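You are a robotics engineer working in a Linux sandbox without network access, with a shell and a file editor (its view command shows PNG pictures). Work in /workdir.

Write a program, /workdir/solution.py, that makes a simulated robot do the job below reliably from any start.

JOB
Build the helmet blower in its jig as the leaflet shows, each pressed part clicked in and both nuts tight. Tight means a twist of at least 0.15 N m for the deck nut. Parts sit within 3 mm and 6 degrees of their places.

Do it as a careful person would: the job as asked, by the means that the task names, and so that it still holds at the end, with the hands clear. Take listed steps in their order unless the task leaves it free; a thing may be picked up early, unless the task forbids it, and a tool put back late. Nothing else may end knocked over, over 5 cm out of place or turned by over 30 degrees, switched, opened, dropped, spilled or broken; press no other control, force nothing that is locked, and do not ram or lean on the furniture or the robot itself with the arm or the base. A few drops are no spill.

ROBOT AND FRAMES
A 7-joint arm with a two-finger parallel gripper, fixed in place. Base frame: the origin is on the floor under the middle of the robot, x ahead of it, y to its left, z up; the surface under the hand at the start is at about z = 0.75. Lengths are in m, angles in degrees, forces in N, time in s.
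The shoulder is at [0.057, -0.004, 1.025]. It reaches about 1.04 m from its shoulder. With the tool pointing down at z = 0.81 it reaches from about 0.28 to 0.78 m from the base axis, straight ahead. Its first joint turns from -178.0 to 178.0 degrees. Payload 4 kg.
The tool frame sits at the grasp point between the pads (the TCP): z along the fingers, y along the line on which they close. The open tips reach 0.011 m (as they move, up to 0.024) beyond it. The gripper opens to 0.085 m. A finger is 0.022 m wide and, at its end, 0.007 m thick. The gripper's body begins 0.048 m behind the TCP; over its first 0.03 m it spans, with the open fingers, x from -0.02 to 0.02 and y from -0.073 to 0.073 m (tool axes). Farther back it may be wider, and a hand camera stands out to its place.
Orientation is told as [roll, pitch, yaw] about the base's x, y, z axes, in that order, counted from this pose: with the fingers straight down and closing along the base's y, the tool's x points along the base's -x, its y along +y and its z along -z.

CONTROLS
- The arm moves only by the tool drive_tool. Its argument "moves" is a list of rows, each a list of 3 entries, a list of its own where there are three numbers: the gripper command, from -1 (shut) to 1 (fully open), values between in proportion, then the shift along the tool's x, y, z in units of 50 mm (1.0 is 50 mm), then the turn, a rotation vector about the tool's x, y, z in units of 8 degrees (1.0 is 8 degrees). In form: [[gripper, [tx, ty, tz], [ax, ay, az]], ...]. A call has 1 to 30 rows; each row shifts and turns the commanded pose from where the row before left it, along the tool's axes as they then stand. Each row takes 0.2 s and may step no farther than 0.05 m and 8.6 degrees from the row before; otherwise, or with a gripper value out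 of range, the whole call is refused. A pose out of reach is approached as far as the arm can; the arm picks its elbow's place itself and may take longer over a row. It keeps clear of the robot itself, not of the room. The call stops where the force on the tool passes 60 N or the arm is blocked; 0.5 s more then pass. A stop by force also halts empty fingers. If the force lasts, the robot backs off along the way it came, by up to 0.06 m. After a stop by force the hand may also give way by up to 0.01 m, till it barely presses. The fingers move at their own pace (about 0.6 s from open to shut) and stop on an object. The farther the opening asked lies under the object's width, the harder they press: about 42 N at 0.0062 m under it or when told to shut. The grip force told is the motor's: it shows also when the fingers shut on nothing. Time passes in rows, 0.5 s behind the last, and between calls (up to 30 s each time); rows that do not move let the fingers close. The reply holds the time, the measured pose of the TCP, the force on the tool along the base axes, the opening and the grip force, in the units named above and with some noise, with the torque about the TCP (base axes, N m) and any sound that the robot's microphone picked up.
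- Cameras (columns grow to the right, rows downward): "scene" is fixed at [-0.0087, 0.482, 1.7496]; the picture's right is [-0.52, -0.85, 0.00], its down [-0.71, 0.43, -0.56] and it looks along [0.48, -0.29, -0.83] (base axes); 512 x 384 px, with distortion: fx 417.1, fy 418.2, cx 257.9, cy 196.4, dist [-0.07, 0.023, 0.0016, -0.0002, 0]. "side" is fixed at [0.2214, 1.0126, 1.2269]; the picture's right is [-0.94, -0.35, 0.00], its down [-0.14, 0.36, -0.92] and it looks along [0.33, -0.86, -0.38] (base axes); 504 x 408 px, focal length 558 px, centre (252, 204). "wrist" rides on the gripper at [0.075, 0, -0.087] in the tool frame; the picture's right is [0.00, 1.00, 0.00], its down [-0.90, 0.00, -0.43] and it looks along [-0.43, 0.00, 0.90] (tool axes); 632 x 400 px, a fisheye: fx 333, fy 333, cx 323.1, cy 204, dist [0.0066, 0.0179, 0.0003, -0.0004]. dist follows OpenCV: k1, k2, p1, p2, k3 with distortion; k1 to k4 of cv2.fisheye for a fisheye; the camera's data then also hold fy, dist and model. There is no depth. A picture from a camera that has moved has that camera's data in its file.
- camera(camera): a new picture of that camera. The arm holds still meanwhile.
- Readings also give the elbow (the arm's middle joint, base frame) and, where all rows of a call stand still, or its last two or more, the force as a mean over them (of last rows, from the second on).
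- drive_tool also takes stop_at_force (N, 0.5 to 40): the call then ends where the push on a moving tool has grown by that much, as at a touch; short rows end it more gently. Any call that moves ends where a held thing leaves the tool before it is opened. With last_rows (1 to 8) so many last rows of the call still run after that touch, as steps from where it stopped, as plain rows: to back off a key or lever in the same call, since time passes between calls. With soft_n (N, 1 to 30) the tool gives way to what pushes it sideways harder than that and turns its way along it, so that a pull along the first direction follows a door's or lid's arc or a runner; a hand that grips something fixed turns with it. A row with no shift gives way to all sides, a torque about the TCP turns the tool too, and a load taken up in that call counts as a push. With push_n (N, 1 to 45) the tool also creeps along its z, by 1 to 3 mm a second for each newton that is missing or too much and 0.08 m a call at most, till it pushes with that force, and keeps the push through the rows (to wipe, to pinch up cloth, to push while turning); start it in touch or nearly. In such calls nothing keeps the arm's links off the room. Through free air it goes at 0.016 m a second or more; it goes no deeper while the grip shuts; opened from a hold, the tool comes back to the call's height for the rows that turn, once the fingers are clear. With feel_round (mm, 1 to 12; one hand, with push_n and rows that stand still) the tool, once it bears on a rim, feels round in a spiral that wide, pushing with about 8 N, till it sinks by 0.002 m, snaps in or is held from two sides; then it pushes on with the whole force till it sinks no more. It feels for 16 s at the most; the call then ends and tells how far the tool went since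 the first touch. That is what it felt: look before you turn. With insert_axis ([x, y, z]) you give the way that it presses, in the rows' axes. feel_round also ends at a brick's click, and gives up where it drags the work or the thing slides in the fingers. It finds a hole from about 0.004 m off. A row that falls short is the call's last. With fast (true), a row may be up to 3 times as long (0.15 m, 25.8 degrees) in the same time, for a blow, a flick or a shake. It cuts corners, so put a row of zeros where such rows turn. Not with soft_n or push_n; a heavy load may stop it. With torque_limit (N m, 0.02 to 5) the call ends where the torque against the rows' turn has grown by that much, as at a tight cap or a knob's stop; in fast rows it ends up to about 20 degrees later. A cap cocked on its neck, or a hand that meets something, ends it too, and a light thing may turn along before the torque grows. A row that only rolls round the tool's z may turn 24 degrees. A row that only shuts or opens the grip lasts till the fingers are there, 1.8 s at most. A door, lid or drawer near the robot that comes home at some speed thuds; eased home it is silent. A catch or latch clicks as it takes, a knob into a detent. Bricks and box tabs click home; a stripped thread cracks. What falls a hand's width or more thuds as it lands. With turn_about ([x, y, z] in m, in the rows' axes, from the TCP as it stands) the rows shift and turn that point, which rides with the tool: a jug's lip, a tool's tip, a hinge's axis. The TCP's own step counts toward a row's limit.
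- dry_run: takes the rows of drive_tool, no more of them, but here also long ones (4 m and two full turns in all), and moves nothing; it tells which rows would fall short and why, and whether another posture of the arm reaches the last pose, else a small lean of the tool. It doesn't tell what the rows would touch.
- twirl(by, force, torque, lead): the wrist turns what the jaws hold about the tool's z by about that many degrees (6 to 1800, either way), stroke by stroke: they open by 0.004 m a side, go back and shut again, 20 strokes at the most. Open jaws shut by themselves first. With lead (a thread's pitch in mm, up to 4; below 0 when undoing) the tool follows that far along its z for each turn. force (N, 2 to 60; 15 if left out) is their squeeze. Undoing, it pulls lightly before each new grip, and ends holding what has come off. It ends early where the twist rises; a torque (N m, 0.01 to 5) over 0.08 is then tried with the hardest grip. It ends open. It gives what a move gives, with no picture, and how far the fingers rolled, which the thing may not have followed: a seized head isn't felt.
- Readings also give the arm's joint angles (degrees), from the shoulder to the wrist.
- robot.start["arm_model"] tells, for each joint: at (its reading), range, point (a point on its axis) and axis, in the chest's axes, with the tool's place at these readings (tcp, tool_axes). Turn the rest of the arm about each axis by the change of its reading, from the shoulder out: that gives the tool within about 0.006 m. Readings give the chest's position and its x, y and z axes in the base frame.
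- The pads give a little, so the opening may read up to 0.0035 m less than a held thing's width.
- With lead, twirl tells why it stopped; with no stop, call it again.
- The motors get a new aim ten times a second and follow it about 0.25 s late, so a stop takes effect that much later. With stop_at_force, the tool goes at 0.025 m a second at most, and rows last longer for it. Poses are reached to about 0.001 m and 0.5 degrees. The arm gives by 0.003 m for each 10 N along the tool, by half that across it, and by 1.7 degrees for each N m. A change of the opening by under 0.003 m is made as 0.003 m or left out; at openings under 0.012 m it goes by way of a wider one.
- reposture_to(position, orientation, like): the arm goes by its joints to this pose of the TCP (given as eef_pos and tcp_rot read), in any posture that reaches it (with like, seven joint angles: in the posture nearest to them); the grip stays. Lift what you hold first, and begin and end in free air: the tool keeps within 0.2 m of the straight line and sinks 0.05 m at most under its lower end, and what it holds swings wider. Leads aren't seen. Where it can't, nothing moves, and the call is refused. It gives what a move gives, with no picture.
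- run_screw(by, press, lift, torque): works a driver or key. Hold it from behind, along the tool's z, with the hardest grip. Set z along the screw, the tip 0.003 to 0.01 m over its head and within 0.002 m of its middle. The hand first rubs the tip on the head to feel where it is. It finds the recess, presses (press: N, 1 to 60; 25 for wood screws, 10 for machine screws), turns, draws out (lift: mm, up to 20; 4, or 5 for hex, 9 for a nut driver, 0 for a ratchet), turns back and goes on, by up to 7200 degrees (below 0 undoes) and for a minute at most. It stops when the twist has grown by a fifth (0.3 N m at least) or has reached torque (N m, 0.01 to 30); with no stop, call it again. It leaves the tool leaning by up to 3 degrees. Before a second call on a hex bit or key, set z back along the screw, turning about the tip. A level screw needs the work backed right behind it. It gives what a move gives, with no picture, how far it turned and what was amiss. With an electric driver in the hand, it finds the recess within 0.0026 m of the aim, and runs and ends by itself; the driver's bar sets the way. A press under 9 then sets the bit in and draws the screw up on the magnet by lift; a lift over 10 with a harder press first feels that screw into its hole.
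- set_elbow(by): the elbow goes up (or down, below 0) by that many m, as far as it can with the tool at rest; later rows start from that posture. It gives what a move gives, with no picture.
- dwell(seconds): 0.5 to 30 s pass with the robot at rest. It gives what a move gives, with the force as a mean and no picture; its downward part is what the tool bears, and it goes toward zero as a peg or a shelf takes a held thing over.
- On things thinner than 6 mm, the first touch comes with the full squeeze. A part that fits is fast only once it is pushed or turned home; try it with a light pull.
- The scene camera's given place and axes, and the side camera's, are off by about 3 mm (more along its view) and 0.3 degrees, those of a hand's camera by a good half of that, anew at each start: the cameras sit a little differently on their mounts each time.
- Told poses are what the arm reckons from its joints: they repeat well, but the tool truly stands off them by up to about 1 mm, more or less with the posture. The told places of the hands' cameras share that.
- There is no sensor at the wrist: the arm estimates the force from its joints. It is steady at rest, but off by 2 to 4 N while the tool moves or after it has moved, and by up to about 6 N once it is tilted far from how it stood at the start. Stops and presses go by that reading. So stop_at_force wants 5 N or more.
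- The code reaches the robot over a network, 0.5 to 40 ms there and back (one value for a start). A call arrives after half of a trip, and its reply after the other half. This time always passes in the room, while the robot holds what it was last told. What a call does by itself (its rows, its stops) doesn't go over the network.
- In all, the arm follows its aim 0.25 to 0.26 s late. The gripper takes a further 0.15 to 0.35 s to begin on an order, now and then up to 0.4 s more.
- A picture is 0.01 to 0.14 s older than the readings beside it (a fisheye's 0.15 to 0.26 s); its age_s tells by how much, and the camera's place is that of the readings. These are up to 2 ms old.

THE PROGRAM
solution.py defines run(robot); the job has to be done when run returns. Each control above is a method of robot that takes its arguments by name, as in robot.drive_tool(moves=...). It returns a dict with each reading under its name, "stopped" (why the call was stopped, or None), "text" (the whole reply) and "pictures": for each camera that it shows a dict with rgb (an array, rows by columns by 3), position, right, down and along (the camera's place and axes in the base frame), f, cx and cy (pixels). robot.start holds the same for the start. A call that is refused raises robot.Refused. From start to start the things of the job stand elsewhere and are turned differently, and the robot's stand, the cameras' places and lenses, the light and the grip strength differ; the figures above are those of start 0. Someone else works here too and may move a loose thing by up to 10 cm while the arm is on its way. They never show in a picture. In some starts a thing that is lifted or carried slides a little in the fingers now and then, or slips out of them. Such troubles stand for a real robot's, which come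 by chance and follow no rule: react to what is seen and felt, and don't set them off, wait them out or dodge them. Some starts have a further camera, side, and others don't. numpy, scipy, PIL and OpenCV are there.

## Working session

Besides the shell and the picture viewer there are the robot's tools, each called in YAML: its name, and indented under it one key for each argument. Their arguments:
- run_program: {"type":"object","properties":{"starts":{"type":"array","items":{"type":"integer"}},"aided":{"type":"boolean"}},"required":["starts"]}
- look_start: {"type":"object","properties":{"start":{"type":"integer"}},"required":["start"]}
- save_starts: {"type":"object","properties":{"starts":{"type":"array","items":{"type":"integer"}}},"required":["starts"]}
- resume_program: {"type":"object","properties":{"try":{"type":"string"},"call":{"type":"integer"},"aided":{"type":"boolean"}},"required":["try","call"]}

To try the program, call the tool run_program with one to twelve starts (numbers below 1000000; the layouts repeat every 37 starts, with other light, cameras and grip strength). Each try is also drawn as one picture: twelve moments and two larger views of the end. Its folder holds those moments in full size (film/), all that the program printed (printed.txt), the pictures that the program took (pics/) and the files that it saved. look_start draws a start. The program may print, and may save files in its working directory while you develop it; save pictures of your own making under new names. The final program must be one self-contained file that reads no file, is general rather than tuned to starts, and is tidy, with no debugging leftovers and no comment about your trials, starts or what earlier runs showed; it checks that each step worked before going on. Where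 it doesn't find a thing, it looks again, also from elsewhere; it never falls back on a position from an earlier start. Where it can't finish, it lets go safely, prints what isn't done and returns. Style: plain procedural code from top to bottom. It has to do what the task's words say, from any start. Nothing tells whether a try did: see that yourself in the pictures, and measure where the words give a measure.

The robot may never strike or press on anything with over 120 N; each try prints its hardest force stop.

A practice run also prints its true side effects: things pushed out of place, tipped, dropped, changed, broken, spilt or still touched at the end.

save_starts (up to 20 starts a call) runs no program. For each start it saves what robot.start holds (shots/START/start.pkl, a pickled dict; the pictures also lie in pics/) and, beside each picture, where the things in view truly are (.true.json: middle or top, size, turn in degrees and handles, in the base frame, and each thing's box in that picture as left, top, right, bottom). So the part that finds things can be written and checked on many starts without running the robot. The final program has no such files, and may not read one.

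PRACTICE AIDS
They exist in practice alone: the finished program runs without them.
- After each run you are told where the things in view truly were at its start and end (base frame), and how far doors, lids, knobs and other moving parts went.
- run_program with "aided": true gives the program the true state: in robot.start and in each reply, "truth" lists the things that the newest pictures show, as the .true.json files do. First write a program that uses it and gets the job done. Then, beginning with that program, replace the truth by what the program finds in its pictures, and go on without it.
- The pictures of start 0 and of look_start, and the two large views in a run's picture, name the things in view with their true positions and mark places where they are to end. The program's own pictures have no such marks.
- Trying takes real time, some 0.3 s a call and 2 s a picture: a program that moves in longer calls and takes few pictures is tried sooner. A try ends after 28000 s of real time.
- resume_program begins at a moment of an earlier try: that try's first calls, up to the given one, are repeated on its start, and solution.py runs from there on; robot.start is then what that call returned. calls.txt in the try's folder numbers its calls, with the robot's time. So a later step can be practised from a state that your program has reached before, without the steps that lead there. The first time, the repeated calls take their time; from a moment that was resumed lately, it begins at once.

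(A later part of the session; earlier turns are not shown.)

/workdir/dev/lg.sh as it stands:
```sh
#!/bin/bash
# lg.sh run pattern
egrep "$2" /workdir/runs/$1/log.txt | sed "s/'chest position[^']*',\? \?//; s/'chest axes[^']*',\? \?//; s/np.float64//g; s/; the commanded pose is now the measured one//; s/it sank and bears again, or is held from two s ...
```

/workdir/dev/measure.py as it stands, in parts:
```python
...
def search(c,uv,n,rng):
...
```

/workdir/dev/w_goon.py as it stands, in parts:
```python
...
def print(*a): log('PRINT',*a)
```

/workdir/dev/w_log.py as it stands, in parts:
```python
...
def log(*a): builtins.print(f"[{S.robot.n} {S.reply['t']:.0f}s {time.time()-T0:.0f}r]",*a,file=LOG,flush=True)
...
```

run_program:
  starts: [245,246,247,249,250,222,223,224,225,226,227,228]
  aided: true

```text
start 245: the program ran to its end; ended at 1414 s after 785 calls; force stops 0; side effects: none; picture: runs/024_start245/film.png
truly, at the start (base frame, m): air filter middle [0.357, -0.638, 0.78], turned -148.0 degrees; air filter middle [0.284, -0.652, 0.78], turned -135.0 degrees; blower deck middle [0.484, -0.324, 0.785], turned -70.0 degrees; heater ring middle [0.242, -0.694, 0.771], turned -135.0 degrees; fan motor middle [0.253, -0.564, 0.777], turned -135.0 degrees; fan middle [0.201, -0.619, 0.767], turned -135.0 degrees; thermal cutout middle [0.15, -0.666, 0.77], turned -135.0 degrees; timer middle [0.156, -0.802, 0.766], turned 33.0 degrees; deck nut middle [0.621, -0.126, 0.759], turned 150.0 degrees; deck nut middle [0.703, -0.195, 0.762], turned 171.0 degrees; air duct middle [0.185, -0.751, 0.801], turned -135.0 degrees; nozzle guard middle [0.081, -0.832, 0.772], turned -91.0 degrees; timer wheel middle [0.022, -0.762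, 0.762], turned -88.0 degrees; liner prop middle [0.626, -0.265, 0.798], turned -135.0 degrees; liner prop middle [0.661, -0.3, 0.798], turned -135.0 degrees; liner prop middle [0.665, -0.226, 0.798], turned -135.0 degrees
truly, at the end (base frame, m): air filter middle [0.434, -0.447, 0.784], turned -135.0 degrees; air filter middle [0.333, -0.548, 0.784], turned -135.0 degrees; blower deck middle [0.384, -0.497, 0.803], turned -135.0 degrees; heater ring middle [0.384, -0.497, 0.833], turned -120.0 degrees; fan motor middle [0.383, -0.497, 0.781], turned -135.0 degrees; fan middle [0.383, -0.498, 0.802], turned -120.0 degrees; thermal cutout middle [0.374, -0.445, 0.774], turned -135.0 degrees; timer middle [0.331, -0.487, 0.794], turned 45.0 degrees; deck nut middle [0.347, -0.534, 0.824], turned 108.0 degrees; deck nut middle [0.42, -0.461, 0.824], turned 47.0 degrees; air duct middle [0.384, -0.497, 0.863], turned -121.0 degrees; nozzle guard middle [0.384, -0.497, 0.918], turned -46.0 degrees; timer wheel middle [0.331, -0.487, 0.826], turned -31.0 degrees; liner prop middle [0.368, -0.579, 0.861], turned -165.0 degrees; liner prop middle [0.301, -0.513, 0.861], turned -165.0 degrees; liner prop middle [0.467, -0.48, 0.861], turned -165.0 degrees

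start 246: the program ran to its end; ended at 1418 s after 782 calls; force stops 0; side effects: none; picture: runs/024_start246/film.png
truly, at the start (base frame, m): air filter middle [0.316, -0.62, 0.78], turned -135.0 degrees; air filter middle [0.284, -0.652, 0.78], turned -135.0 degrees; blower deck middle [0.494, -0.361, 0.785], turned -43.0 degrees; heater ring middle [0.242, -0.694, 0.771], turned -135.0 degrees; fan motor middle [0.249, -0.544, 0.771], turned 135.0 degrees; fan middle [0.201, -0.619, 0.767], turned -135.0 degrees; thermal cutout middle [0.151, -0.65, 0.763], turned 26.0 degrees; timer middle [0.082, -0.706, 0.766], turned 153.0 degrees; deck nut middle [0.635, -0.147, 0.762], turned 143.0 degrees; deck nut middle [0.713, -0.198, 0.761], turned -10.0 degrees; air duct middle [0.185, -0.751, 0.801], turned -135.0 degrees; nozzle guard middle [0.125, -0.811, 0.774], turned -135.0 degrees; timer wheel middle [0.011, -0.766, 0.757], turned -67.0 degrees; liner prop middle [0.626, -0.265, 0.798], turned -135.0 degrees; liner prop middle [0.661, -0.301, 0.798], turned -135.0 degrees; liner prop middle [0.665, -0.226, 0.798], turned -135.0 degrees
truly, at the end (base frame, m): air filter middle [0.333, -0.547, 0.784], turned -135.0 degrees; air filter middle [0.433, -0.447, 0.784], turned -135.0 degrees; blower deck middle [0.383, -0.496, 0.803], turned -135.0 degrees; heater ring middle [0.384, -0.496, 0.833], turned -105.0 degrees; fan motor middle [0.383, -0.497, 0.781], turned -152.0 degrees; fan middle [0.383, -0.497, 0.802], turned -120.0 degrees; thermal cutout middle [0.374, -0.445, 0.774], turned -135.0 degrees; timer middle [0.331, -0.487, 0.794], turned -135.0 degrees; deck nut middle [0.346, -0.534, 0.824], turned 59.0 degrees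; deck nut middle [0.42, -0.46, 0.824], turned -123.0 degrees; air duct middle [0.383, -0.496, 0.863], turned -120.0 degrees; nozzle guard middle [0.383, -0.496, 0.918], turned -105.0 degrees; timer wheel middle [0.331, -0.487, 0.826], turned 8.0 degrees; liner prop middle [0.367, -0.578, 0.861], turned -164.0 degrees; liner prop middle [0.301, -0.512, 0.861], turned -164.0 degrees; liner prop middle [0.466, -0.48, 0.861], turned -165.0 degrees

start 247: the program ran to its end; ended at 1205 s after 673 calls; force stops 0; side effects: none; picture: runs/024_start247/film.png
truly, at the start (base frame, m): air filter middle [0.581, -0.196, 0.78], turned -100.0 degrees; air filter middle [0.562, -0.26, 0.78], turned -90.0 degrees; blower deck middle [0.522, 0.133, 0.785], turned -90.0 degrees; heater ring middle [0.562, -0.32, 0.771], turned -90.0 degrees; fan motor middle [0.477, -0.22, 0.777], turned -90.0 degrees; fan middle [0.48, -0.296, 0.767], turned -90.0 degrees; thermal cutout middle [0.477, -0.365, 0.77], turned -90.0 degrees; timer middle [0.43, -0.452, 0.765], turned 128.0 degrees; deck nut middle [0.427, 0.233, 0.756], turned 67.0 degrees; deck nut middle [0.57, 0.365, 0.76], turned -157.0 degrees; air duct middle [0.562, -0.4, 0.801], turned -90.0 degrees; nozzle guard middle [0.552, -0.535, 0.772], turned -136.0 degrees; timer wheel middle [0.477, -0.416, 0.763], turned 73.0 degrees; liner prop middle [0.53, 0.255, 0.798], turned -90.0 degrees; liner prop middle [0.58, 0.255, 0.798], turned -90.0 degrees; liner prop middle [0.53, 0.31, 0.798], turned -90.0 degrees
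truly, at the end (base frame, m): air filter middle [0.523, -0.151, 0.784], turned -90.0 degrees; air filter middle [0.522, -0.009, 0.784], turned -90.0 degrees; blower deck middle [0.522, -0.079, 0.803], turned -90.0 degrees; heater ring middle [0.522, -0.078, 0.833], turned -60.0 degrees; fan motor middle [0.523, -0.08, 0.781], turned -89.0 degrees; fan middle [0.523, -0.08, 0.802], turned -75.0 degrees; thermal cutout middle [0.479, -0.05, 0.774], turned -90.0 degrees; timer middle [0.479, -0.109, 0.795], turned 90.0 degrees; deck nut middle [0.523, -0.132, 0.824], turned 21.0 degrees; deck nut middle [0.523, -0.028, 0.824], turned 62.0 degrees; air duct middle [0.522, -0.079, 0.863], turned -60.0 degrees; nozzle guard middle [0.522, -0.079, 0.918], turned -62.0 degrees; timer wheel middle [0.479, -0.109, 0.826], turned 117.0 degrees; liner prop middle [0.569, -0.149, 0.861], turned -136.0 degrees; liner prop middle [0.475, -0.149, 0.861], turned -135.0 degrees; liner prop middle [0.569, -0.009, 0.861], turned -120.0 degrees

start 249: the program ran to its end; ended at 1253 s after 686 calls; force stops 0; side effects: none; picture: runs/024_start249/film.png
truly, at the start (base frame, m): air filter middle [0.562, -0.115, 0.78], turned -90.0 degrees; air filter middle [0.562, -0.16, 0.78], turned -90.0 degrees; blower deck middle [0.432, 0.233, 0.785], turned 159.0 degrees; heater ring middle [0.562, -0.22, 0.771], turned -90.0 degrees; fan motor middle [0.462, -0.112, 0.771], turned 107.0 degrees; fan middle [0.48, -0.196, 0.767], turned -90.0 degrees; thermal cutout middle [0.477, -0.265, 0.77], turned -90.0 degrees; timer middle [0.492, -0.396, 0.766], turned 150.0 degrees; deck nut middle [0.597, 0.171, 0.762], turned -105.0 degrees; deck nut middle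 [0.568, 0.463, 0.761], turned 71.0 degrees; air duct middle [0.562, -0.3, 0.801], turned -90.0 degrees; nozzle guard middle [0.562, -0.385, 0.774], turned -90.0 degrees; timer wheel middle [0.43, -0.426, 0.76], turned 101.0 degrees; liner prop middle [0.53, 0.355, 0.798], turned -90.0 degrees; liner prop middle [0.58, 0.355, 0.798], turned -90.0 degrees; liner prop middle [0.53, 0.41, 0.798], turned -90.0 degrees
truly, at the end (base frame, m): air filter middle [0.522, -0.051, 0.784], turned -90.0 degrees; air filter middle [0.522, 0.091, 0.784], turned 90.0 degrees; blower deck middle [0.521, 0.021, 0.803], turned -90.0 degrees; heater ring middle [0.522, 0.02, 0.833], turned -45.0 degrees; fan motor middle [0.522, 0.02, 0.781], turned -14.0 degrees; fan middle [0.522, 0.019, 0.802], turned -59.0 degrees; thermal cutout middle [0.478, 0.05, 0.774], turned -90.0 degrees; timer middle [0.478, -0.01, 0.794], turned -90.0 degrees; deck nut middle [0.522, -0.032, 0.824], turned -169.0 degrees; deck nut middle [0.522, 0.072, 0.824], turned 19.0 degrees; air duct middle [0.521, 0.021, 0.863], turned -60.0 degrees; nozzle guard middle [0.521, 0.021, 0.918], turned -59.0 degrees; timer wheel middle [0.478, -0.01, 0.826], turned 64.0 degrees; liner prop middle [0.568, -0.049, 0.861], turned -135.0 degrees; liner prop middle [0.474, -0.049, 0.861], turned -120.0 degrees; liner prop middle [0.568, 0.091, 0.861], turned -120.0 degrees

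start 250: the program ran to its end; ended at 1241 s after 682 calls; force stops 0; side effects: none; picture: runs/024_start250/film.png
truly, at the start (base frame, m): air filter middle [0.582, -0.095, 0.78], turned 76.0 degrees; air filter middle [0.562, -0.16, 0.78], turned -90.0 degrees; blower deck middle [0.522, 0.233, 0.785], turned -90.0 degrees; heater ring middle [0.562, -0.22, 0.771], turned -90.0 degrees; fan motor middle [0.458, -0.135, 0.771], turned -129.0 degrees; fan middle [0.48, -0.196, 0.767], turned -90.0 degrees; thermal cutout middle [0.494, -0.262, 0.763], turned -168.0 degrees; timer middle [0.44, -0.327, 0.766], turned -30.0 degrees; deck nut middle [0.527, 0.458, 0.762], turned -160.0 degrees; deck nut middle [0.431, 0.169, 0.759], turned -12.0 degrees; air duct middle [0.562, -0.3, 0.801], turned -90.0 degrees; nozzle guard middle [0.551, -0.427, 0.773], turned -172.0 degrees; timer wheel middle [0.577, -0.355, 0.763], turned -177.0 degrees; liner prop middle [0.53, 0.355, 0.798], turned -90.0 degrees; liner prop middle [0.58, 0.355, 0.798], turned -90.0 degrees; liner prop middle [0.53, 0.41, 0.798], turned -90.0 degrees
truly, at the end (base frame, m): air filter middle [0.523, 0.09, 0.784], turned 90.0 degrees; air filter middle [0.521, -0.052, 0.784], turned -90.0 degrees; blower deck middle [0.522, 0.02, 0.803], turned -90.0 degrees; heater ring middle [0.522, 0.02, 0.833], turned -45.0 degrees; fan motor middle [0.522, 0.02, 0.781], turned -15.0 degrees; fan middle [0.522, 0.019, 0.802], turned -60.0 degrees; thermal cutout middle [0.478, 0.05, 0.774], turned -91.0 degrees; timer middle [0.478, -0.01, 0.794], turned 89.0 degrees; deck nut middle [0.523, 0.072, 0.824], turned -161.0 degrees; deck nut middle [0.522, -0.032, 0.824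], turned -82.0 degrees; air duct middle [0.522, 0.02, 0.863], turned -58.0 degrees; nozzle guard middle [0.522, 0.02, 0.918], turned -75.0 degrees; timer wheel middle [0.478, -0.01, 0.826], turned -117.0 degrees; liner prop middle [0.569, -0.05, 0.861], turned -122.0 degrees; liner prop middle [0.475, -0.05, 0.861], turned -121.0 degrees; liner prop middle [0.569, 0.09, 0.861], turned -120.0 degrees

start 222: the program ran to its end; ended at 1153 s after 646 calls; force stops 0; side effects: none; picture: runs/024_start222/film.png
truly, at the start (base frame, m): air filter middle [0.562, -0.115, 0.78], turned -90.0 degrees; air filter middle [0.562, -0.16, 0.78], turned -90.0 degrees; blower deck middle [0.472, 0.228, 0.785], turned 167.0 degrees; heater ring middle [0.562, -0.22, 0.771], turned -90.0 degrees; fan motor middle [0.477, -0.12, 0.777], turned -90.0 degrees; fan middle [0.48, -0.196, 0.767], turned -90.0 degrees; thermal cutout middle [0.477, -0.265, 0.77], turned -90.0 degrees; timer middle [0.455, -0.336, 0.766], turned 125.0 degrees; deck nut middle [0.493, 0.353, 0.762], turned -171.0 degrees; deck nut middle [0.478, 0.472, 0.756], turned 35.0 degrees; air duct middle [0.562, -0.3, 0.801], turned -90.0 degrees; nozzle guard middle [0.438, -0.409, 0.772], turned -98.0 degrees; timer wheel middle [0.504, -0.397, 0.763], turned 102.0 degrees; liner prop middle [0.53, 0.355, 0.798], turned -90.0 degrees; liner prop middle [0.58, 0.355, 0.798], turned -90.0 degrees; liner prop middle [0.53, 0.41, 0.798], turned -90.0 degrees
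truly, at the end (base frame, m): air filter middle [0.522, -0.051, 0.784], turned -90.0 degrees; air filter middle [0.522, 0.091, 0.784], turned 90.0 degrees; blower deck middle [0.521, 0.021, 0.803], turned -90.0 degrees; heater ring middle [0.521, 0.021, 0.833], turned -45.0 degrees; fan motor middle [0.522, 0.02, 0.781], turned -45.0 degrees; fan middle [0.522, 0.02, 0.802], turned -60.0 degrees; thermal cutout middle [0.478, 0.05, 0.774], turned -90.0 degrees; timer middle [0.478, -0.01, 0.794], turned -90.0 degrees; deck nut middle [0.522, -0.032, 0.824], turned 111.0 degrees; deck nut middle [0.522, 0.072, 0.824], turned -2.0 degrees; air duct middle [0.521, 0.021, 0.863], turned -60.0 degrees; nozzle guard middle [0.521, 0.021, 0.918], turned -119.0 degrees; timer wheel middle [0.478, -0.01, 0.826], turned 131.0 degrees; liner prop middle [0.568, -0.049, 0.861], turned -120.0 degrees; liner prop middle [0.474, -0.049, 0.861], turned -120.0 degrees; liner prop middle [0.568, 0.091, 0.861], turned -120.0 degrees

start 223: the program ran to its end; ended at 1299 s after 732 calls; force stops 0; side effects: none; picture: runs/024_start223/film.png
truly, at the start (base frame, m): air filter middle [0.387, -0.479, 0.78], turned -135.0 degrees; air filter middle [0.355, -0.51, 0.78], turned -135.0 degrees; blower deck middle [0.535, -0.172, 0.785], turned 42.0 degrees; heater ring middle [0.313, -0.553, 0.771], turned -135.0 degrees; fan motor middle [0.475, -0.495, 0.765], turned -106.0 degrees; fan middle [0.288, -0.467, 0.767], turned 48.0 degrees; thermal cutout middle [0.221, -0.525, 0.77], turned -135.0 degrees; timer middle [0.122, -0.654, 0.765], turned 89.0 degrees; deck nut middle [0.703, 0.025, 0.759], turned -121.0 degrees; deck nut middle [0.808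, -0.089, 0.762], turned 142.0 degrees; air duct middle [0.256, -0.609, 0.801], turned -135.0 degrees; nozzle guard middle [0.194, -0.699, 0.774], turned 20.0 degrees; timer wheel middle [0.159, -0.578, 0.763], turned -147.0 degrees; liner prop middle [0.697, -0.124, 0.798], turned -135.0 degrees; liner prop middle [0.732, -0.159, 0.798], turned -135.0 degrees; liner prop middle [0.735, -0.085, 0.798], turned -135.0 degrees
truly, at the end (base frame, m): air filter middle [0.404, -0.406, 0.784], turned -135.0 degrees; air filter middle [0.505, -0.306, 0.784], turned 45.0 degrees; blower deck middle [0.455, -0.355, 0.803], turned -135.0 degrees; heater ring middle [0.454, -0.354, 0.833], turned -90.0 degrees; fan motor middle [0.454, -0.356, 0.781], turned 34.0 degrees; fan middle [0.455, -0.355, 0.802], turned 63.0 degrees; thermal cutout middle [0.445, -0.303, 0.774], turned -135.0 degrees; timer middle [0.402, -0.346, 0.794], turned 45.0 degrees; deck nut middle [0.418, -0.392, 0.824], turned -158.0 degrees; deck nut middle [0.491, -0.319, 0.824], turned 123.0 degrees; air duct middle [0.455, -0.355, 0.863], turned -105.0 degrees; nozzle guard middle [0.455, -0.355, 0.918], turned 59.0 degrees; timer wheel middle [0.402, -0.346, 0.826], turned -116.0 degrees; liner prop middle [0.438, -0.437, 0.861], turned -166.0 degrees; liner prop middle [0.372, -0.371, 0.861], turned -165.0 degrees; liner prop middle [0.537, -0.339, 0.861], turned -165.0 degrees

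start 224: the program ran to its end; ended at 1365 s after 729 calls; force stops 0; side effects: none; picture: runs/024_start224/film.png
truly, at the start (base frame, m): air filter middle [0.351, -0.585, 0.78], turned -135.0 degrees; air filter middle [0.32, -0.617, 0.78], turned -135.0 degrees; blower deck middle [0.535, -0.276, 0.785], turned -12.0 degrees; heater ring middle [0.277, -0.659, 0.771], turned -135.0 degrees; fan motor middle [0.288, -0.528, 0.777], turned -135.0 degrees; fan middle [0.217, -0.601, 0.767], turned 106.0 degrees; thermal cutout middle [0.478, -0.537, 0.76], turned 18.0 degrees; timer middle [0.105, -0.644, 0.766], turned -115.0 degrees; deck nut middle [0.636, -0.143, 0.762], turned -78.0 degrees; deck nut middle [0.76, -0.161, 0.756], turned 46.0 degrees; air duct middle [0.221, -0.716, 0.801], turned -135.0 degrees; nozzle guard middle [0.14, -0.813, 0.773], turned 40.0 degrees; timer wheel middle [0.086, -0.745, 0.763], turned -7.0 degrees; liner prop middle [0.661, -0.23, 0.798], turned -135.0 degrees; liner prop middle [0.697, -0.265, 0.798], turned -135.0 degrees; liner prop middle [0.7, -0.191, 0.798], turned -135.0 degrees
truly, at the end (base frame, m): air filter middle [0.368, -0.512, 0.784], turned -135.0 degrees; air filter middle [0.469, -0.412, 0.784], turned -135.0 degrees; blower deck middle [0.419, -0.461, 0.803], turned -136.0 degrees; heater ring middle [0.419, -0.461, 0.833], turned -90.0 degrees; fan motor middle [0.419, -0.462, 0.781], turned -150.0 degrees; fan middle [0.418, -0.461, 0.802], turned 130.0 degrees; thermal cutout middle [0.409, -0.409, 0.774], turned 45.0 degrees; timer middle [0.366, -0.452, 0.794], turned -136.0 degrees; deck nut middle [0.382, -0.498, 0.824], turned -161.0 degrees; deck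 nut middle [0.456, -0.425, 0.824], turned -110.0 degrees; air duct middle [0.419, -0.461, 0.863], turned -105.0 degrees; nozzle guard middle [0.419, -0.461, 0.918], turned 90.0 degrees; timer wheel middle [0.367, -0.451, 0.826], turned 22.0 degrees; liner prop middle [0.401, -0.544, 0.861], turned 180.0 degrees; liner prop middle [0.336, -0.476, 0.861], turned -164.0 degrees; liner prop middle [0.502, -0.446, 0.861], turned -166.0 degrees

start 225: the program ran to its end; ended at 1455 s after 804 calls; force stops 0; side effects: none; picture: runs/024_start225/film.png
truly, at the start (base frame, m): air filter middle [0.387, -0.479, 0.78], turned -135.0 degrees; air filter middle [0.355, -0.51, 0.78], turned -135.0 degrees; blower deck middle [0.541, -0.153, 0.785], turned -116.0 degrees; heater ring middle [0.313, -0.553, 0.771], turned -135.0 degrees; fan motor middle [0.323, -0.422, 0.777], turned -135.0 degrees; fan middle [0.272, -0.478, 0.767], turned -135.0 degrees; thermal cutout middle [0.198, -0.529, 0.763], turned 47.0 degrees; timer middle [0.166, -0.512, 0.763], turned 106.0 degrees; deck nut middle [0.768, -0.039, 0.76], turned 149.0 degrees; deck nut middle [0.812, -0.074, 0.756], turned -141.0 degrees; air duct middle [0.256, -0.609, 0.801], turned -135.0 degrees; nozzle guard middle [0.176, -0.706, 0.773], turned -33.0 degrees; timer wheel middle [0.108, -0.625, 0.763], turned -166.0 degrees; liner prop middle [0.697, -0.124, 0.798], turned -135.0 degrees; liner prop middle [0.732, -0.159, 0.798], turned -135.0 degrees; liner prop middle [0.735, -0.085, 0.798], turned -135.0 degrees
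truly, at the end (base frame, m): air filter middle [0.403, -0.406, 0.784], turned -135.0 degrees; air filter middle [0.504, -0.306, 0.784], turned 45.0 degrees; blower deck middle [0.454, -0.355, 0.803], turned -136.0 degrees; heater ring middle [0.455, -0.355, 0.833], turned -90.0 degrees; fan motor middle [0.454, -0.356, 0.781], turned -90.0 degrees; fan middle [0.454, -0.356, 0.802], turned -121.0 degrees; thermal cutout middle [0.444, -0.303, 0.774], turned -135.0 degrees; timer middle [0.402, -0.345, 0.794], turned -135.0 degrees; deck nut middle [0.417, -0.392, 0.824], turned 19.0 degrees; deck nut middle [0.491, -0.319, 0.824], turned -175.0 degrees; air duct middle [0.454, -0.355, 0.863], turned -105.0 degrees; nozzle guard middle [0.454, -0.355, 0.918], turned 60.0 degrees; timer wheel middle [0.402, -0.346, 0.826], turned -122.0 degrees; liner prop middle [0.437, -0.437, 0.861], turned -165.0 degrees; liner prop middle [0.371, -0.37, 0.861], turned -166.0 degrees; liner prop middle [0.537, -0.339, 0.861], turned -165.0 degrees

start 226: the program ran to its end; ended at 1227 s after 666 calls; force stops 0; side effects: none; picture: runs/024_start226/film.png
truly, at the start (base frame, m): air filter middle [0.53, -0.193, 0.78], turned 91.0 degrees; air filter middle [0.562, -0.26, 0.78], turned -90.0 degrees; blower deck middle [0.444, 0.139, 0.785], turned -16.0 degrees; heater ring middle [0.562, -0.32, 0.771], turned -90.0 degrees; fan motor middle [0.669, -0.125, 0.765], turned 164.0 degrees; fan middle [0.48, -0.296, 0.767], turned -90.0 degrees; thermal cutout middle [0.501, -0.351, 0.763], turned -43.0 degrees; timer middle [0.429, -0.406, 0.763], turned 178.0 degrees; deck nut middle [0.477, 0.313, 0.762], turned -148.0 degrees; deck nut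 middle [0.573, 0.353, 0.762], turned -163.0 degrees; air duct middle [0.562, -0.4, 0.801], turned -90.0 degrees; nozzle guard middle [0.533, -0.494, 0.774], turned -94.0 degrees; timer wheel middle [0.603, -0.502, 0.763], turned -5.0 degrees; liner prop middle [0.53, 0.255, 0.798], turned -90.0 degrees; liner prop middle [0.58, 0.255, 0.798], turned -90.0 degrees; liner prop middle [0.53, 0.31, 0.798], turned -90.0 degrees
truly, at the end (base frame, m): air filter middle [0.523, -0.151, 0.784], turned 90.0 degrees; air filter middle [0.522, -0.009, 0.784], turned -90.0 degrees; blower deck middle [0.521, -0.079, 0.803], turned -90.0 degrees; heater ring middle [0.522, -0.079, 0.833], turned -60.0 degrees; fan motor middle [0.522, -0.08, 0.781], turned -60.0 degrees; fan middle [0.522, -0.08, 0.802], turned -74.0 degrees; thermal cutout middle [0.478, -0.05, 0.774], turned 90.0 degrees; timer middle [0.478, -0.11, 0.794], turned -90.0 degrees; deck nut middle [0.522, -0.132, 0.824], turned 132.0 degrees; deck nut middle [0.522, -0.028, 0.824], turned 88.0 degrees; air duct middle [0.521, -0.079, 0.863], turned -60.0 degrees; nozzle guard middle [0.521, -0.079, 0.918], turned -59.0 degrees; timer wheel middle [0.478, -0.11, 0.826], turned 38.0 degrees; liner prop middle [0.569, -0.149, 0.861], turned -136.0 degrees; liner prop middle [0.475, -0.149, 0.861], turned -135.0 degrees; liner prop middle [0.568, -0.009, 0.861], turned -121.0 degrees

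start 227: the program ran to its end; ended at 1428 s after 791 calls; force stops 0; side effects: none; picture: runs/024_start227/film.png
truly, at the start (base frame, m): air filter middle [0.281, -0.585, 0.78], turned -135.0 degrees; air filter middle [0.249, -0.617, 0.78], turned -135.0 degrees; blower deck middle [0.459, -0.279, 0.785], turned -26.0 degrees; heater ring middle [0.206, -0.659, 0.771], turned -135.0 degrees; fan motor middle [0.217, -0.528, 0.777], turned -135.0 degrees; fan middle [0.166, -0.584, 0.767], turned -135.0 degrees; thermal cutout middle [0.112, -0.605, 0.763], turned 18.0 degrees; timer middle [0.018, -0.68, 0.766], turned 122.0 degrees; deck nut middle [0.564, -0.194, 0.762], turned 170.0 degrees; deck nut middle [0.712, -0.19, 0.759], turned 62.0 degrees; air duct middle [0.15, -0.716, 0.801], turned -135.0 degrees; nozzle guard middle [0.054, -0.774, 0.774], turned 58.0 degrees; timer wheel middle [0.04, -0.636, 0.757], turned 40.0 degrees; liner prop middle [0.59, -0.23, 0.798], turned -135.0 degrees; liner prop middle [0.626, -0.265, 0.798], turned -135.0 degrees; liner prop middle [0.629, -0.191, 0.798], turned -135.0 degrees
truly, at the end (base frame, m): air filter middle [0.298, -0.512, 0.784], turned -135.0 degrees; air filter middle [0.398, -0.411, 0.784], turned -135.0 degrees; blower deck middle [0.349, -0.46, 0.803], turned -135.0 degrees; heater ring middle [0.348, -0.461, 0.833], turned -105.0 degrees; fan motor middle [0.349, -0.461, 0.781], turned -134.0 degrees; fan middle [0.348, -0.462, 0.802], turned -120.0 degrees; thermal cutout middle [0.339, -0.409, 0.774], turned -135.0 degrees; timer middle [0.296, -0.451, 0.794], turned -135.0 degrees; deck nut middle [0.312, -0.498, 0.824], turned 112.0 degrees; deck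 nut middle [0.385, -0.424, 0.824], turned -70.0 degrees; air duct middle [0.349, -0.46, 0.863], turned -105.0 degrees; nozzle guard middle [0.349, -0.46, 0.918], turned 90.0 degrees; timer wheel middle [0.296, -0.451, 0.826], turned 39.0 degrees; liner prop middle [0.332, -0.543, 0.861], turned -165.0 degrees; liner prop middle [0.266, -0.476, 0.861], turned -164.0 degrees; liner prop middle [0.431, -0.444, 0.861], turned -164.0 degrees

start 228: the program ran to its end; ended at 1515 s after 837 calls; force stops 0; side effects: none; picture: runs/024_start228/film.png
truly, at the start (base frame, m): air filter middle [0.678, -0.245, 0.78], turned -95.0 degrees; air filter middle [0.662, -0.31, 0.78], turned -90.0 degrees; blower deck middle [0.564, 0.105, 0.785], turned 173.0 degrees; heater ring middle [0.645, -0.383, 0.771], turned 164.0 degrees; fan motor middle [0.58, -0.287, 0.771], turned -81.0 degrees; fan middle [0.58, -0.346, 0.767], turned -90.0 degrees; thermal cutout middle [0.566, -0.44, 0.763], turned 128.0 degrees; timer middle [0.538, -0.479, 0.766], turned 125.0 degrees; deck nut middle [0.549, -0.011, 0.762], turned 125.0 degrees; deck nut middle [0.672, 0.304, 0.762], turned 130.0 degrees; air duct middle [0.662, -0.45, 0.801], turned -90.0 degrees; nozzle guard middle [0.653, -0.559, 0.774], turned 127.0 degrees; timer wheel middle [0.531, -0.568, 0.76], turned 22.0 degrees; liner prop middle [0.63, 0.205, 0.798], turned -90.0 degrees; liner prop middle [0.68, 0.205, 0.798], turned -90.0 degrees; liner prop middle [0.63, 0.26, 0.798], turned -90.0 degrees
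truly, at the end (base frame, m): air filter middle [0.622, -0.201, 0.784], turned -90.0 degrees; air filter middle [0.623, -0.06, 0.784], turned -90.0 degrees; blower deck middle [0.622, -0.129, 0.803], turned -90.0 degrees; heater ring middle [0.622, -0.129, 0.833], turned -166.0 degrees; fan motor middle [0.623, -0.13, 0.781], turned 180.0 degrees; fan middle [0.623, -0.131, 0.802], turned -75.0 degrees; thermal cutout middle [0.579, -0.1, 0.774], turned -90.0 degrees; timer middle [0.578, -0.16, 0.794], turned 90.0 degrees; deck nut middle [0.622, -0.182, 0.824], turned 94.0 degrees; deck nut middle [0.623, -0.078, 0.824], turned 22.0 degrees; air duct middle [0.622, -0.129, 0.863], turned -76.0 degrees; nozzle guard middle [0.622, -0.129, 0.918], turned 150.0 degrees; timer wheel middle [0.578, -0.16, 0.826], turned 23.0 degrees; liner prop middle [0.668, -0.2, 0.861], turned -120.0 degrees; liner prop middle [0.574, -0.199, 0.861], turned -119.0 degrees; liner prop middle [0.669, -0.06, 0.861], turned -120.0 degrees
```

```bash
cd /workdir; for r in runs/024_*; do echo == $r; dev/lg.sh ${r#runs/} "JUDGED|TROUBLE|STUCK|Error|FINISHED|PRINT (Not|The|Stop)|MISSED" 170; done
```

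```text
== runs/024_start222
[646 1153s 1970r] PRINT The blower is built.
[646 1153s 1970r] FINISHED []
== runs/024_start223
[207 369s 560r] TROUBLE the arm did not get where it was sent stopped in row 12: the held thing left the tool
[732 1299s 2128r] PRINT The blower is built.
[732 1299s 2128r] FINISHED []
== runs/024_start224
[729 1365s 2285r] PRINT The blower is built.
[729 1365s 2285r] FINISHED []
== runs/024_start225
[248 466s 728r] TROUBLE the cutout is taken to be upside down, as there was no click None
[804 1455s 2336r] PRINT The blower is built.
[804 1455s 2336r] FINISHED []
== runs/024_start226
[666 1227s 2105r] PRINT The blower is built.
[666 1227s 2105r] FINISHED []
== runs/024_start227
[242 424s 668r] TROUBLE the cutout is taken to be upside down, as there was no click None
[791 1428s 2353r] PRINT The blower is built.
[791 1428s 2353r] FINISHED []
== runs/024_start228
[257 454s 699r] TROUBLE the cutout is taken to be upside down, as there was no click None
[627 1144s 1896r] TROUBLE the heater ring does not go in None
[837 1515s 2486r] PRINT The blower is built.
[837 1515s 2486r] FINISHED []
== runs/024_start245
[785 1414s 2235r] PRINT The blower is built.
[785 1414s 2235r] FINISHED []
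== runs/024_start246
[241 428s 648r] TROUBLE the arm did not get where it was sent stopped in row 22: the held thing left the tool
[270 477s 704r] TROUBLE the arm did not get where it was sent stopped in row 15: the held thing left the tool
[782 1418s 2280r] PRINT The blower is built.
[782 1418s 2280r] FINISHED []
== runs/024_start247
[673 1205s 2077r] PRINT The blower is built.
[673 1205s 2077r] FINISHED []
== runs/024_start249
[686 1253s 2129r] PRINT The blower is built.
[686 1253s 2129r] FINISHED []
== runs/024_start250
[682 1240s 2065r] PRINT The blower is built.
[682 1240s 2065r] FINISHED []
```

```bash
cd /workdir; grep -n -B12 "heater ring does not go in None" runs/024_start228/log.txt | cut -c1-200 | tail -14; cat runs/024_start228/printed.txt | tail
```

```text
229-[609 1107s 1815r] measure 0.52(253.4,23.2,0.4 yaw0.0 tilt0.5) 0.61(253.5,23.3,0.0 yaw0.0 tilt0.0)
230-[609 1107s 1815r] inspect heater ring 0.61 (253.5,23.3,0.0 yaw0.0 tilt0.0) moved [0.9 -0.5 -0.6 -0.0 -0.6 0.0] T(-0.7,-0.6,0.2 z[0.756, 0.786] tilt0 yaw164.0)
231-[609 1107s 1816r] plan heater ring seat c1.6 w42 tipz19.0 m5/5 lean0/0 wrist-12/-2
232-[611 1114s 1825r] hover 0.63 [-0.6 -0.3 0.0 -0.0 0.0 0.0] T(-1.0,0.0,0.2 z[0.756, 0.786] tilt0 yaw164.0)
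233-[614 1118s 1831r] grip 41.3 of 41.5 31.9 [0.4 0.3 0.1 0.1 0.0 0.0]
234-[619 1124s 1845r] host 0.75 [-1.1 -0.7 0.0 -0.0 -0.0 -0.3] 0.61
235-[620 1126s 1847r] lined [0.0 -0.2 0.0 0.1 0.0 0.0] T(-1.3,1.1,0.7 z[0.838, 0.868] tilt0 yaw-166.0)
236-[621 1127s 1851r] entered 15.0 of 15.0 [0.3 -0.2 -15.0 0.1 0.0 0.0] [0.8, 4.4, -1.7] 0 T(-1.0,0.1,0.4 z[0.833, 0.863] tilt0 yaw-166.0)
237-[623 1130s 1858r] leaned 14.9 [1.1, 4.2, -1.9] 0
238-[624 1140s 1886r] felt 6.6 [-2.8 0.6 -6.6 0.6 -0.1 -0.6] ['chest axes: [[1.0, 0.0, 0.0], [0.0, 1.0, 0.0], [0.0, 0.0, 1.0]]', 'stopped in row 2: it sank and bears again, or is held from two sides; 
239-[625 1142s 1890r] pressed 0 6.4 [-2.8 0.6 -6.4 0.6 0.0 -0.6] [0.3, 2.3, 4.2] 0 T(-2.2,0.4,-0.2 z[0.821, 0.859] tilt9 yaw-165.0)
240-[627 1144s 1896r] PRINT Trying again: the heater ring does not go in
241:[627 1144s 1896r] TROUBLE the heater ring does not go in None
```

```bash
cd /workdir && grep -E "twist|shut 1[0-9]" runs/022_start199/log.txt | cut -c1-120 | head -24; for r in runs/024_* runs/022_*; do echo -n "${r#runs/} grip $(grep -m1 ' grip ' $r/log.txt | awk '{print $8}') strokes: "; grep -E "\] (shut|poked 6)" $r/log.txt | awk '{if($4=="shut")s=$5; else if(s!=""){printf "%s(%s) ", s,$6; s=""}}'; echo; done
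```

```text
[371 686s 1130r] shut 10 22.0 16.0 [0.8, -3.4, 4.0] T(0.6,1.3,0.2 z[0.818, 0.83] tilt180 yaw139.0)
[372 687s 1133r] twist 21.6 15.2 0.06 []
[373 689s 1136r] twist 20.4 14.8 0.03 []
[374 689s 1138r] twist 21.6 16.9 0.37 []
[487 915s 1544r] shut 10 22.0 15.9 [3.0, -3.5, -0.3] T(0.2,1.2,0.3 z[0.818, 0.83] tilt0 yaw-115.0)
[488 916s 1546r] twist 21.6 14.7 0.25 []
[489 918s 1550r] twist 20.4 14.7 0.26 []
[490 919s 1553r] twist 21.6 15.3 0.1 []
024_start222 grip 37.4 strokes: 10(-0.6) 10(-0.9) 
024_start223 grip 24.3 strokes: 10(-0.8) 10(-0.9) 
024_start224 grip 36.9 strokes: 10(-0.3) 10(-0.5) 
024_start225 grip 30.4 strokes: 10(-0.7) 10(-0.6) 
024_start226 grip 36.0 strokes: 10(-0.6) 10(-0.6) 
024_start227 grip 23.2 strokes: 10(-0.6) 10(-0.7) 
024_start228 grip 27.5 strokes: 10(-0.8) 10(-1.1) 
024_start245 grip 28.2 strokes: 10(-0.0) 10(-0.1) 
024_start246 grip 36.9 strokes: 10(-0.2) 10(-0.5) 
024_start247 grip 29.6 strokes: 10(-0.9) 10(-1.1) 
024_start249 grip 22.6 strokes: 10(-0.4) 10(-0.6) 
024_start250 grip 33.7 strokes: 10(-0.8) 10(-0.7) 
022_start184 grip 32.2 strokes: 10(-1.1) 10(-0.9) 
022_start192 grip 36.3 strokes: 10(-0.9) 10(-0.9) 
022_start195 grip 33.5 strokes: 10(-0.5) 10(-0.5) 
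022_start196 grip 32.7 strokes: 10(-0.8) 10(-0.7) 
022_start199 grip 22.6 strokes: 10(-0.7) 10(-0.7) 
022_start200 grip 25.7 strokes: 10(-0.7) 10(-0.6) 
022_start201 grip 29.6 strokes: 10(0.1) 10(0.2) 
022_start202 grip 28.7 strokes: 
022_start203 grip 32.2 strokes: 10(-0.6) 10(-0.5) 
022_start205 grip 22.4 strokes: 10(-0.7) 10(-0.6) 
022_start206 grip 28.0 strokes: 10(-1.0) 10(-0.7) 
022_start214 grip 31.0 strokes: 10(-1.5) 10(-1.5) 
```

```bash
cd /workdir && python3 - <<'E'
import glob,re,numpy as np
rows=[]
for f in glob.glob('runs/0[12][24560]_start*/log.txt'):
    L=open(f).read().split('\n')
    for i,l in enumerate(L):
        m=re.search(r'twist ([\d.]+) ([\d.]+) (-?[\d.]+) (.*)',l)
        if m and 'twist' not in L[i+1] and 'shut' not in L[i+1]: rows.append((float(m[2]),float(m[3]),m[4]!='[]'))
r=np.array(rows)
for a,b in ((0,18),(18,22),(22,27),(27,32),(32,60)):
    k=(r[:,0]>=a)&(r[:,0]<b)
    if k.any(): print(a,b,k.sum(),'torque mean %.2f sd %.2f min %.2f'%(r[k,1].mean(),r[k,1].std(),r[k,1].min()),'sounds',r[k,2].sum())
E
grep -h "crack" runs/0[12]*/calls_full.txt | wc -l
```

```text
0 18 21 torque mean 0.12 sd 0.11 min -0.10 sounds 0.0
18 22 65 torque mean 0.13 sd 0.12 min -0.16 sounds 0.0
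22 27 27 torque mean 0.15 sd 0.13 min -0.08 sounds 0.0
27 32 2 torque mean 0.26 sd 0.06 min 0.20 sounds 0.0
0
```

```bash
cd /workdir && cat > dev/g5.py <<'E'
import glob,re,numpy as np,collections
free=collections.defaultdict(list); tw=[]
for d in glob.glob('runs/0[12][24560]_start*'):
    try: C={int(l.split()[0]):l for l in open(d+'/calls_full.txt')}
    except: continue
    def tq(n):
        m=re.findall(r'\[(-?[\d.]+), (-?[\d.]+), (-?[\d.]+)\] ([\d.]+) ([\d.]+) \[',C[n]); return float(m[0][2]),float(m[0][3])*1e3,float(m[0][4])
    L=open(d+'/log.txt').read().split('\n'); seq=[]
    for i,l in enumerate(L):
        m=re.match(r'\[(\d+) .*\] shut (\d+) ',l)
        if m:
            n=int(m[1]); k=int(m[2])
            if k<10 and n+2 in C and "'moves': 10" in C[n+2]: free[k].append(tq(n+2)); free['shut'].append(tq(n))
            seq=[tq(n)]
        m=re.match(r'\[(\d+) .*\] twist',l)
        if m:
            seq.append(tq(int(m[1])))
            if 'twist' not in L[i+1]: tw.append(seq)
for k,v in free.items(): v=np.array(v); print('stroke',k,len(v),'tq %.3f+-%.3f sd %.2f'%(v[:,0].mean(),v[:,0].std()/len(v)**.5,v[:,0].std()),'grip %.0f'%v[:,2].mean())
P=np.array([(s[j][0],s[j][1]-s[j-1][1],s[j][1],s[j][2],len(s)-1-j) for s in tw for j in range(1,len(s))])
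for lo,hi in ((0,18),(18,22),(22,40)):
  for name,k in (('closing',P[:,1]<-0.3),('flat',abs(P[:,1])<=0.3),('opening<1',(P[:,1]>0.3)&(P[:,1]<1)),('opening>1',P[:,1]>=1)):
    k=k&(P[:,3]>=lo)&(P[:,3]<hi)
    if k.any(): print(lo,hi,name,k.sum(),'tq %.3f+-%.3f'%(P[k,0].mean(),P[k,0].std()/k.sum()**.5),'w %.1f'%P[k,2].mean())
E
python3 dev/g5.py; grep -h "twirl" runs/0[01]*/calls_full.txt | cut -c1-60,200-700 | head -8; grep -h "torque_limit" runs/0[01]*/calls_full.txt | sed -E 's/\[[-0-9., ]{35,}\]//' | cut -c1-330 | head -12
```

```text
stroke 0 117 tq 0.020+-0.012 sd 0.13 grip 18
stroke shut 1170 tq 0.011+-0.004 sd 0.12 grip 18
stroke 1 117 tq 0.024+-0.011 sd 0.12 grip 18
stroke 2 117 tq 0.023+-0.010 sd 0.11 grip 18
stroke 3 117 tq 0.019+-0.010 sd 0.11 grip 18
stroke 4 117 tq 0.032+-0.010 sd 0.11 grip 18
stroke 5 117 tq 0.023+-0.011 sd 0.12 grip 18
stroke 6 117 tq 0.021+-0.011 sd 0.11 grip 18
stroke 7 117 tq 0.029+-0.010 sd 0.11 grip 18
stroke 8 117 tq 0.023+-0.010 sd 0.11 grip 18
stroke 9 117 tq 0.025+-0.012 sd 0.13 grip 18
0 18 closing 52 tq 0.014+-0.019 w 20.8
0 18 flat 4 tq 0.210+-0.031 w 21.0
0 18 opening<1 23 tq 0.112+-0.024 w 21.7
0 18 opening>1 9 tq 0.166+-0.033 w 21.6
18 22 closing 52 tq 0.070+-0.023 w 20.9
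18 22 flat 9 tq 0.113+-0.043 w 21.2
18 22 opening<1 67 tq 0.152+-0.014 w 21.6
18 22 opening>1 38 tq 0.134+-0.020 w 21.7
22 40 closing 12 tq 0.098+-0.055 w 21.2
22 40 flat 3 tq 0.223+-0.135 w 20.7
22 40 opening<1 25 tq 0.195+-0.025 w 21.8
22 40 opening>1 16 tq 0.122+-0.036 w 21.9
252 twirl {'by': 1080, 'lead': 1.0, 'torque': 0.22, 'force':4.1] | mean force: [1.25, -1.42, 2.6] ; fingers rolled: 180.0 ; strokes: 2 ; stopped: the grip shut on nothing
274 twirl {'by': 1080, 'lead': 1.0, 'torque': 0.22, 'force':4, -174.3] | mean force: [-0.54, 0.5, 1.43] ; fingers rolled: 890.0 ; strokes: 6
276 twirl {'by': 1080, 'lead': 1.0, 'torque': 0.22, 'force':173.5] | mean force: [0.9, -1.08, 1.39] ; fingers rolled: 900.0 ; strokes: 6
278 twirl {'by': 1080, 'lead': 1.0, 'torque': 0.22, 'force':35.1] | mean force: [1.49, -1.0, 3.08] ; fingers rolled: 361.0 ; strokes: 5 ; stopped: the grip shut on nothing
216 twirl {'by': 1080, 'lead': 1.0, 'torque': 0.22, 'force':1] | mean force: [0.89, 0.04, 2.34] ; fingers rolled: 610.0 ; strokes: 4 ; stopped: the grip shut on nothing
257 twirl {'by': 1080, 'lead': 1.0, 'torque': 0.22, 'force':42.1] | mean force: [1.45, 1.03, 1.76] ; fingers rolled: 243.0 ; strokes: 3 ; stopped: the grip shut on nothing
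147 drive_tool {'moves': 3, 'torque_limit': 0.2} 496.5 [0.5221, -0.1337, 0.852] [-0.2, 0.0, -126.4] [-2.9, -1.1, 1.3] [0.15, 0.19, 0.0] 0.0204 17.4  | 
148 drive_tool {'moves': 3, 'torque_limit': 0.2} 497.8 [0.5221, -0.133, 0.8522] [-0.1, -0.1, 163.9] [-3.7, -0.5, 0.7] [0.17, 0.22, 0.02] 0.0204 17.4  | 
149 drive_tool {'moves': 3, 'torque_limit': 0.2} 499.4 [0.5229, -0.1326, 0.8525] [0.0, -0.2, 93.8] [-4.4, 0.2, 1.4] [0.26, 0.06, 0.0] 0.0204 17.9  | 
150 drive_tool {'moves': 3, 'torque_limit': 0.2} 501.8 [0.5227, -0.1329, 0.8518] [0.1, -0.2, 24.0] [0.0, 0.3, 1.3] [0.14, -0.17, 0.0] 0.0204 17.5  | 
157 drive_tool {'moves': 3, 'torque_limit': 0.2} 512.9 [0.5221, -0.1332, 0.851] [-0.1, -0.1, -126.4] [-1.2, -2.6, 0.6] [0.28, 0.01, -0.12] 0.0204 16.8  | 
158 drive_tool {'moves': 3, 'torque_limit': 0.2} 514.9 [0.5222, -0.1331, 0.8511] [0.0, -0.1, 163.9] [-1.0, 1.0, 1.1] [-0.05, 0.12, 0.1] 0.0204 16.7  | 
159 drive_tool {'moves': 3, 'torque_limit': 0.2} 516.2 [0.5225, -0.1327, 0.8518] [-0.1, -0.1, 93.7] [-4.1, -0.8, 2.2] [0.25, 0.1, -0.09] 0.0204 16.8  | 
160 drive_tool {'moves': 3, 'torque_limit': 0.2} 518.5 [0.5223, -0.1328, 0.851] [-0.3, -0.1, 50.2] [-2.3, -0.2, 2.4] [0.09, -0.01, 0.15] 0.0204 17.1  | stopped in row 3: the torque grew by the amount asked; the commanded pose is now the measured one
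181 drive_tool {'moves': 3, 'torque_limit': 0.2} 543.1 [0.5219, -0.1324, 0.8513] [-0.1, 0.1, -71.8] [2.0, -1.8, 2.6] [0.1, 0.26, 0.04] 0.0204 18.1  | out of reach, approached as far as the arm can: row 1 (row 1: joint 6, 7 at its end (1 is at the shoulder); short by 0.001 m and 8.0 degrees)
182 drive_tool {'moves': 3, 'torque_limit': 0.2} 543.8 [0.5219, -0.1324, 0.8513] [-0.1, 0.1, -71.8] [2.0, -2.0, 2.6] [0.08, 0.26, 0.05] 0.0204 17.7  | out of reach, approached as far as the arm can: row 1 (row 1: joint 6, 7 at its end (1 is at the shoulder); short by 0.0 m and 23.0 degrees)
183 drive_tool {'moves': 3, 'torque_limit': 0.2} 544.5 [0.5219, -0.1324, 0.8513] [-0.1, 0.1, -71.8] [2.1, -2.2, 2.6] [0.12, 0.25, 0.04] 0.0204 17.7  | out of reach, approached as far as the arm can: row 1 (row 1: joint 6, 7 at its end (1 is at the shoulder); short by 0.0 m and 23.0 degrees)
184 drive_tool {'moves': 3, 'torque_limit': 0.2} 545.2 [0.5219, -0.1324, 0.8513] [-0.1, 0.1, -71.8] [2.0, -2.0, 2.5] [0.09, 0.26, 0.06] 0.0204 18.1  | out of reach, approached as far as the arm can: row 1 (row 1: joint 6, 7 at its end (1 is at the shoulder); short by 0.0 m and 23.0 degrees)
```

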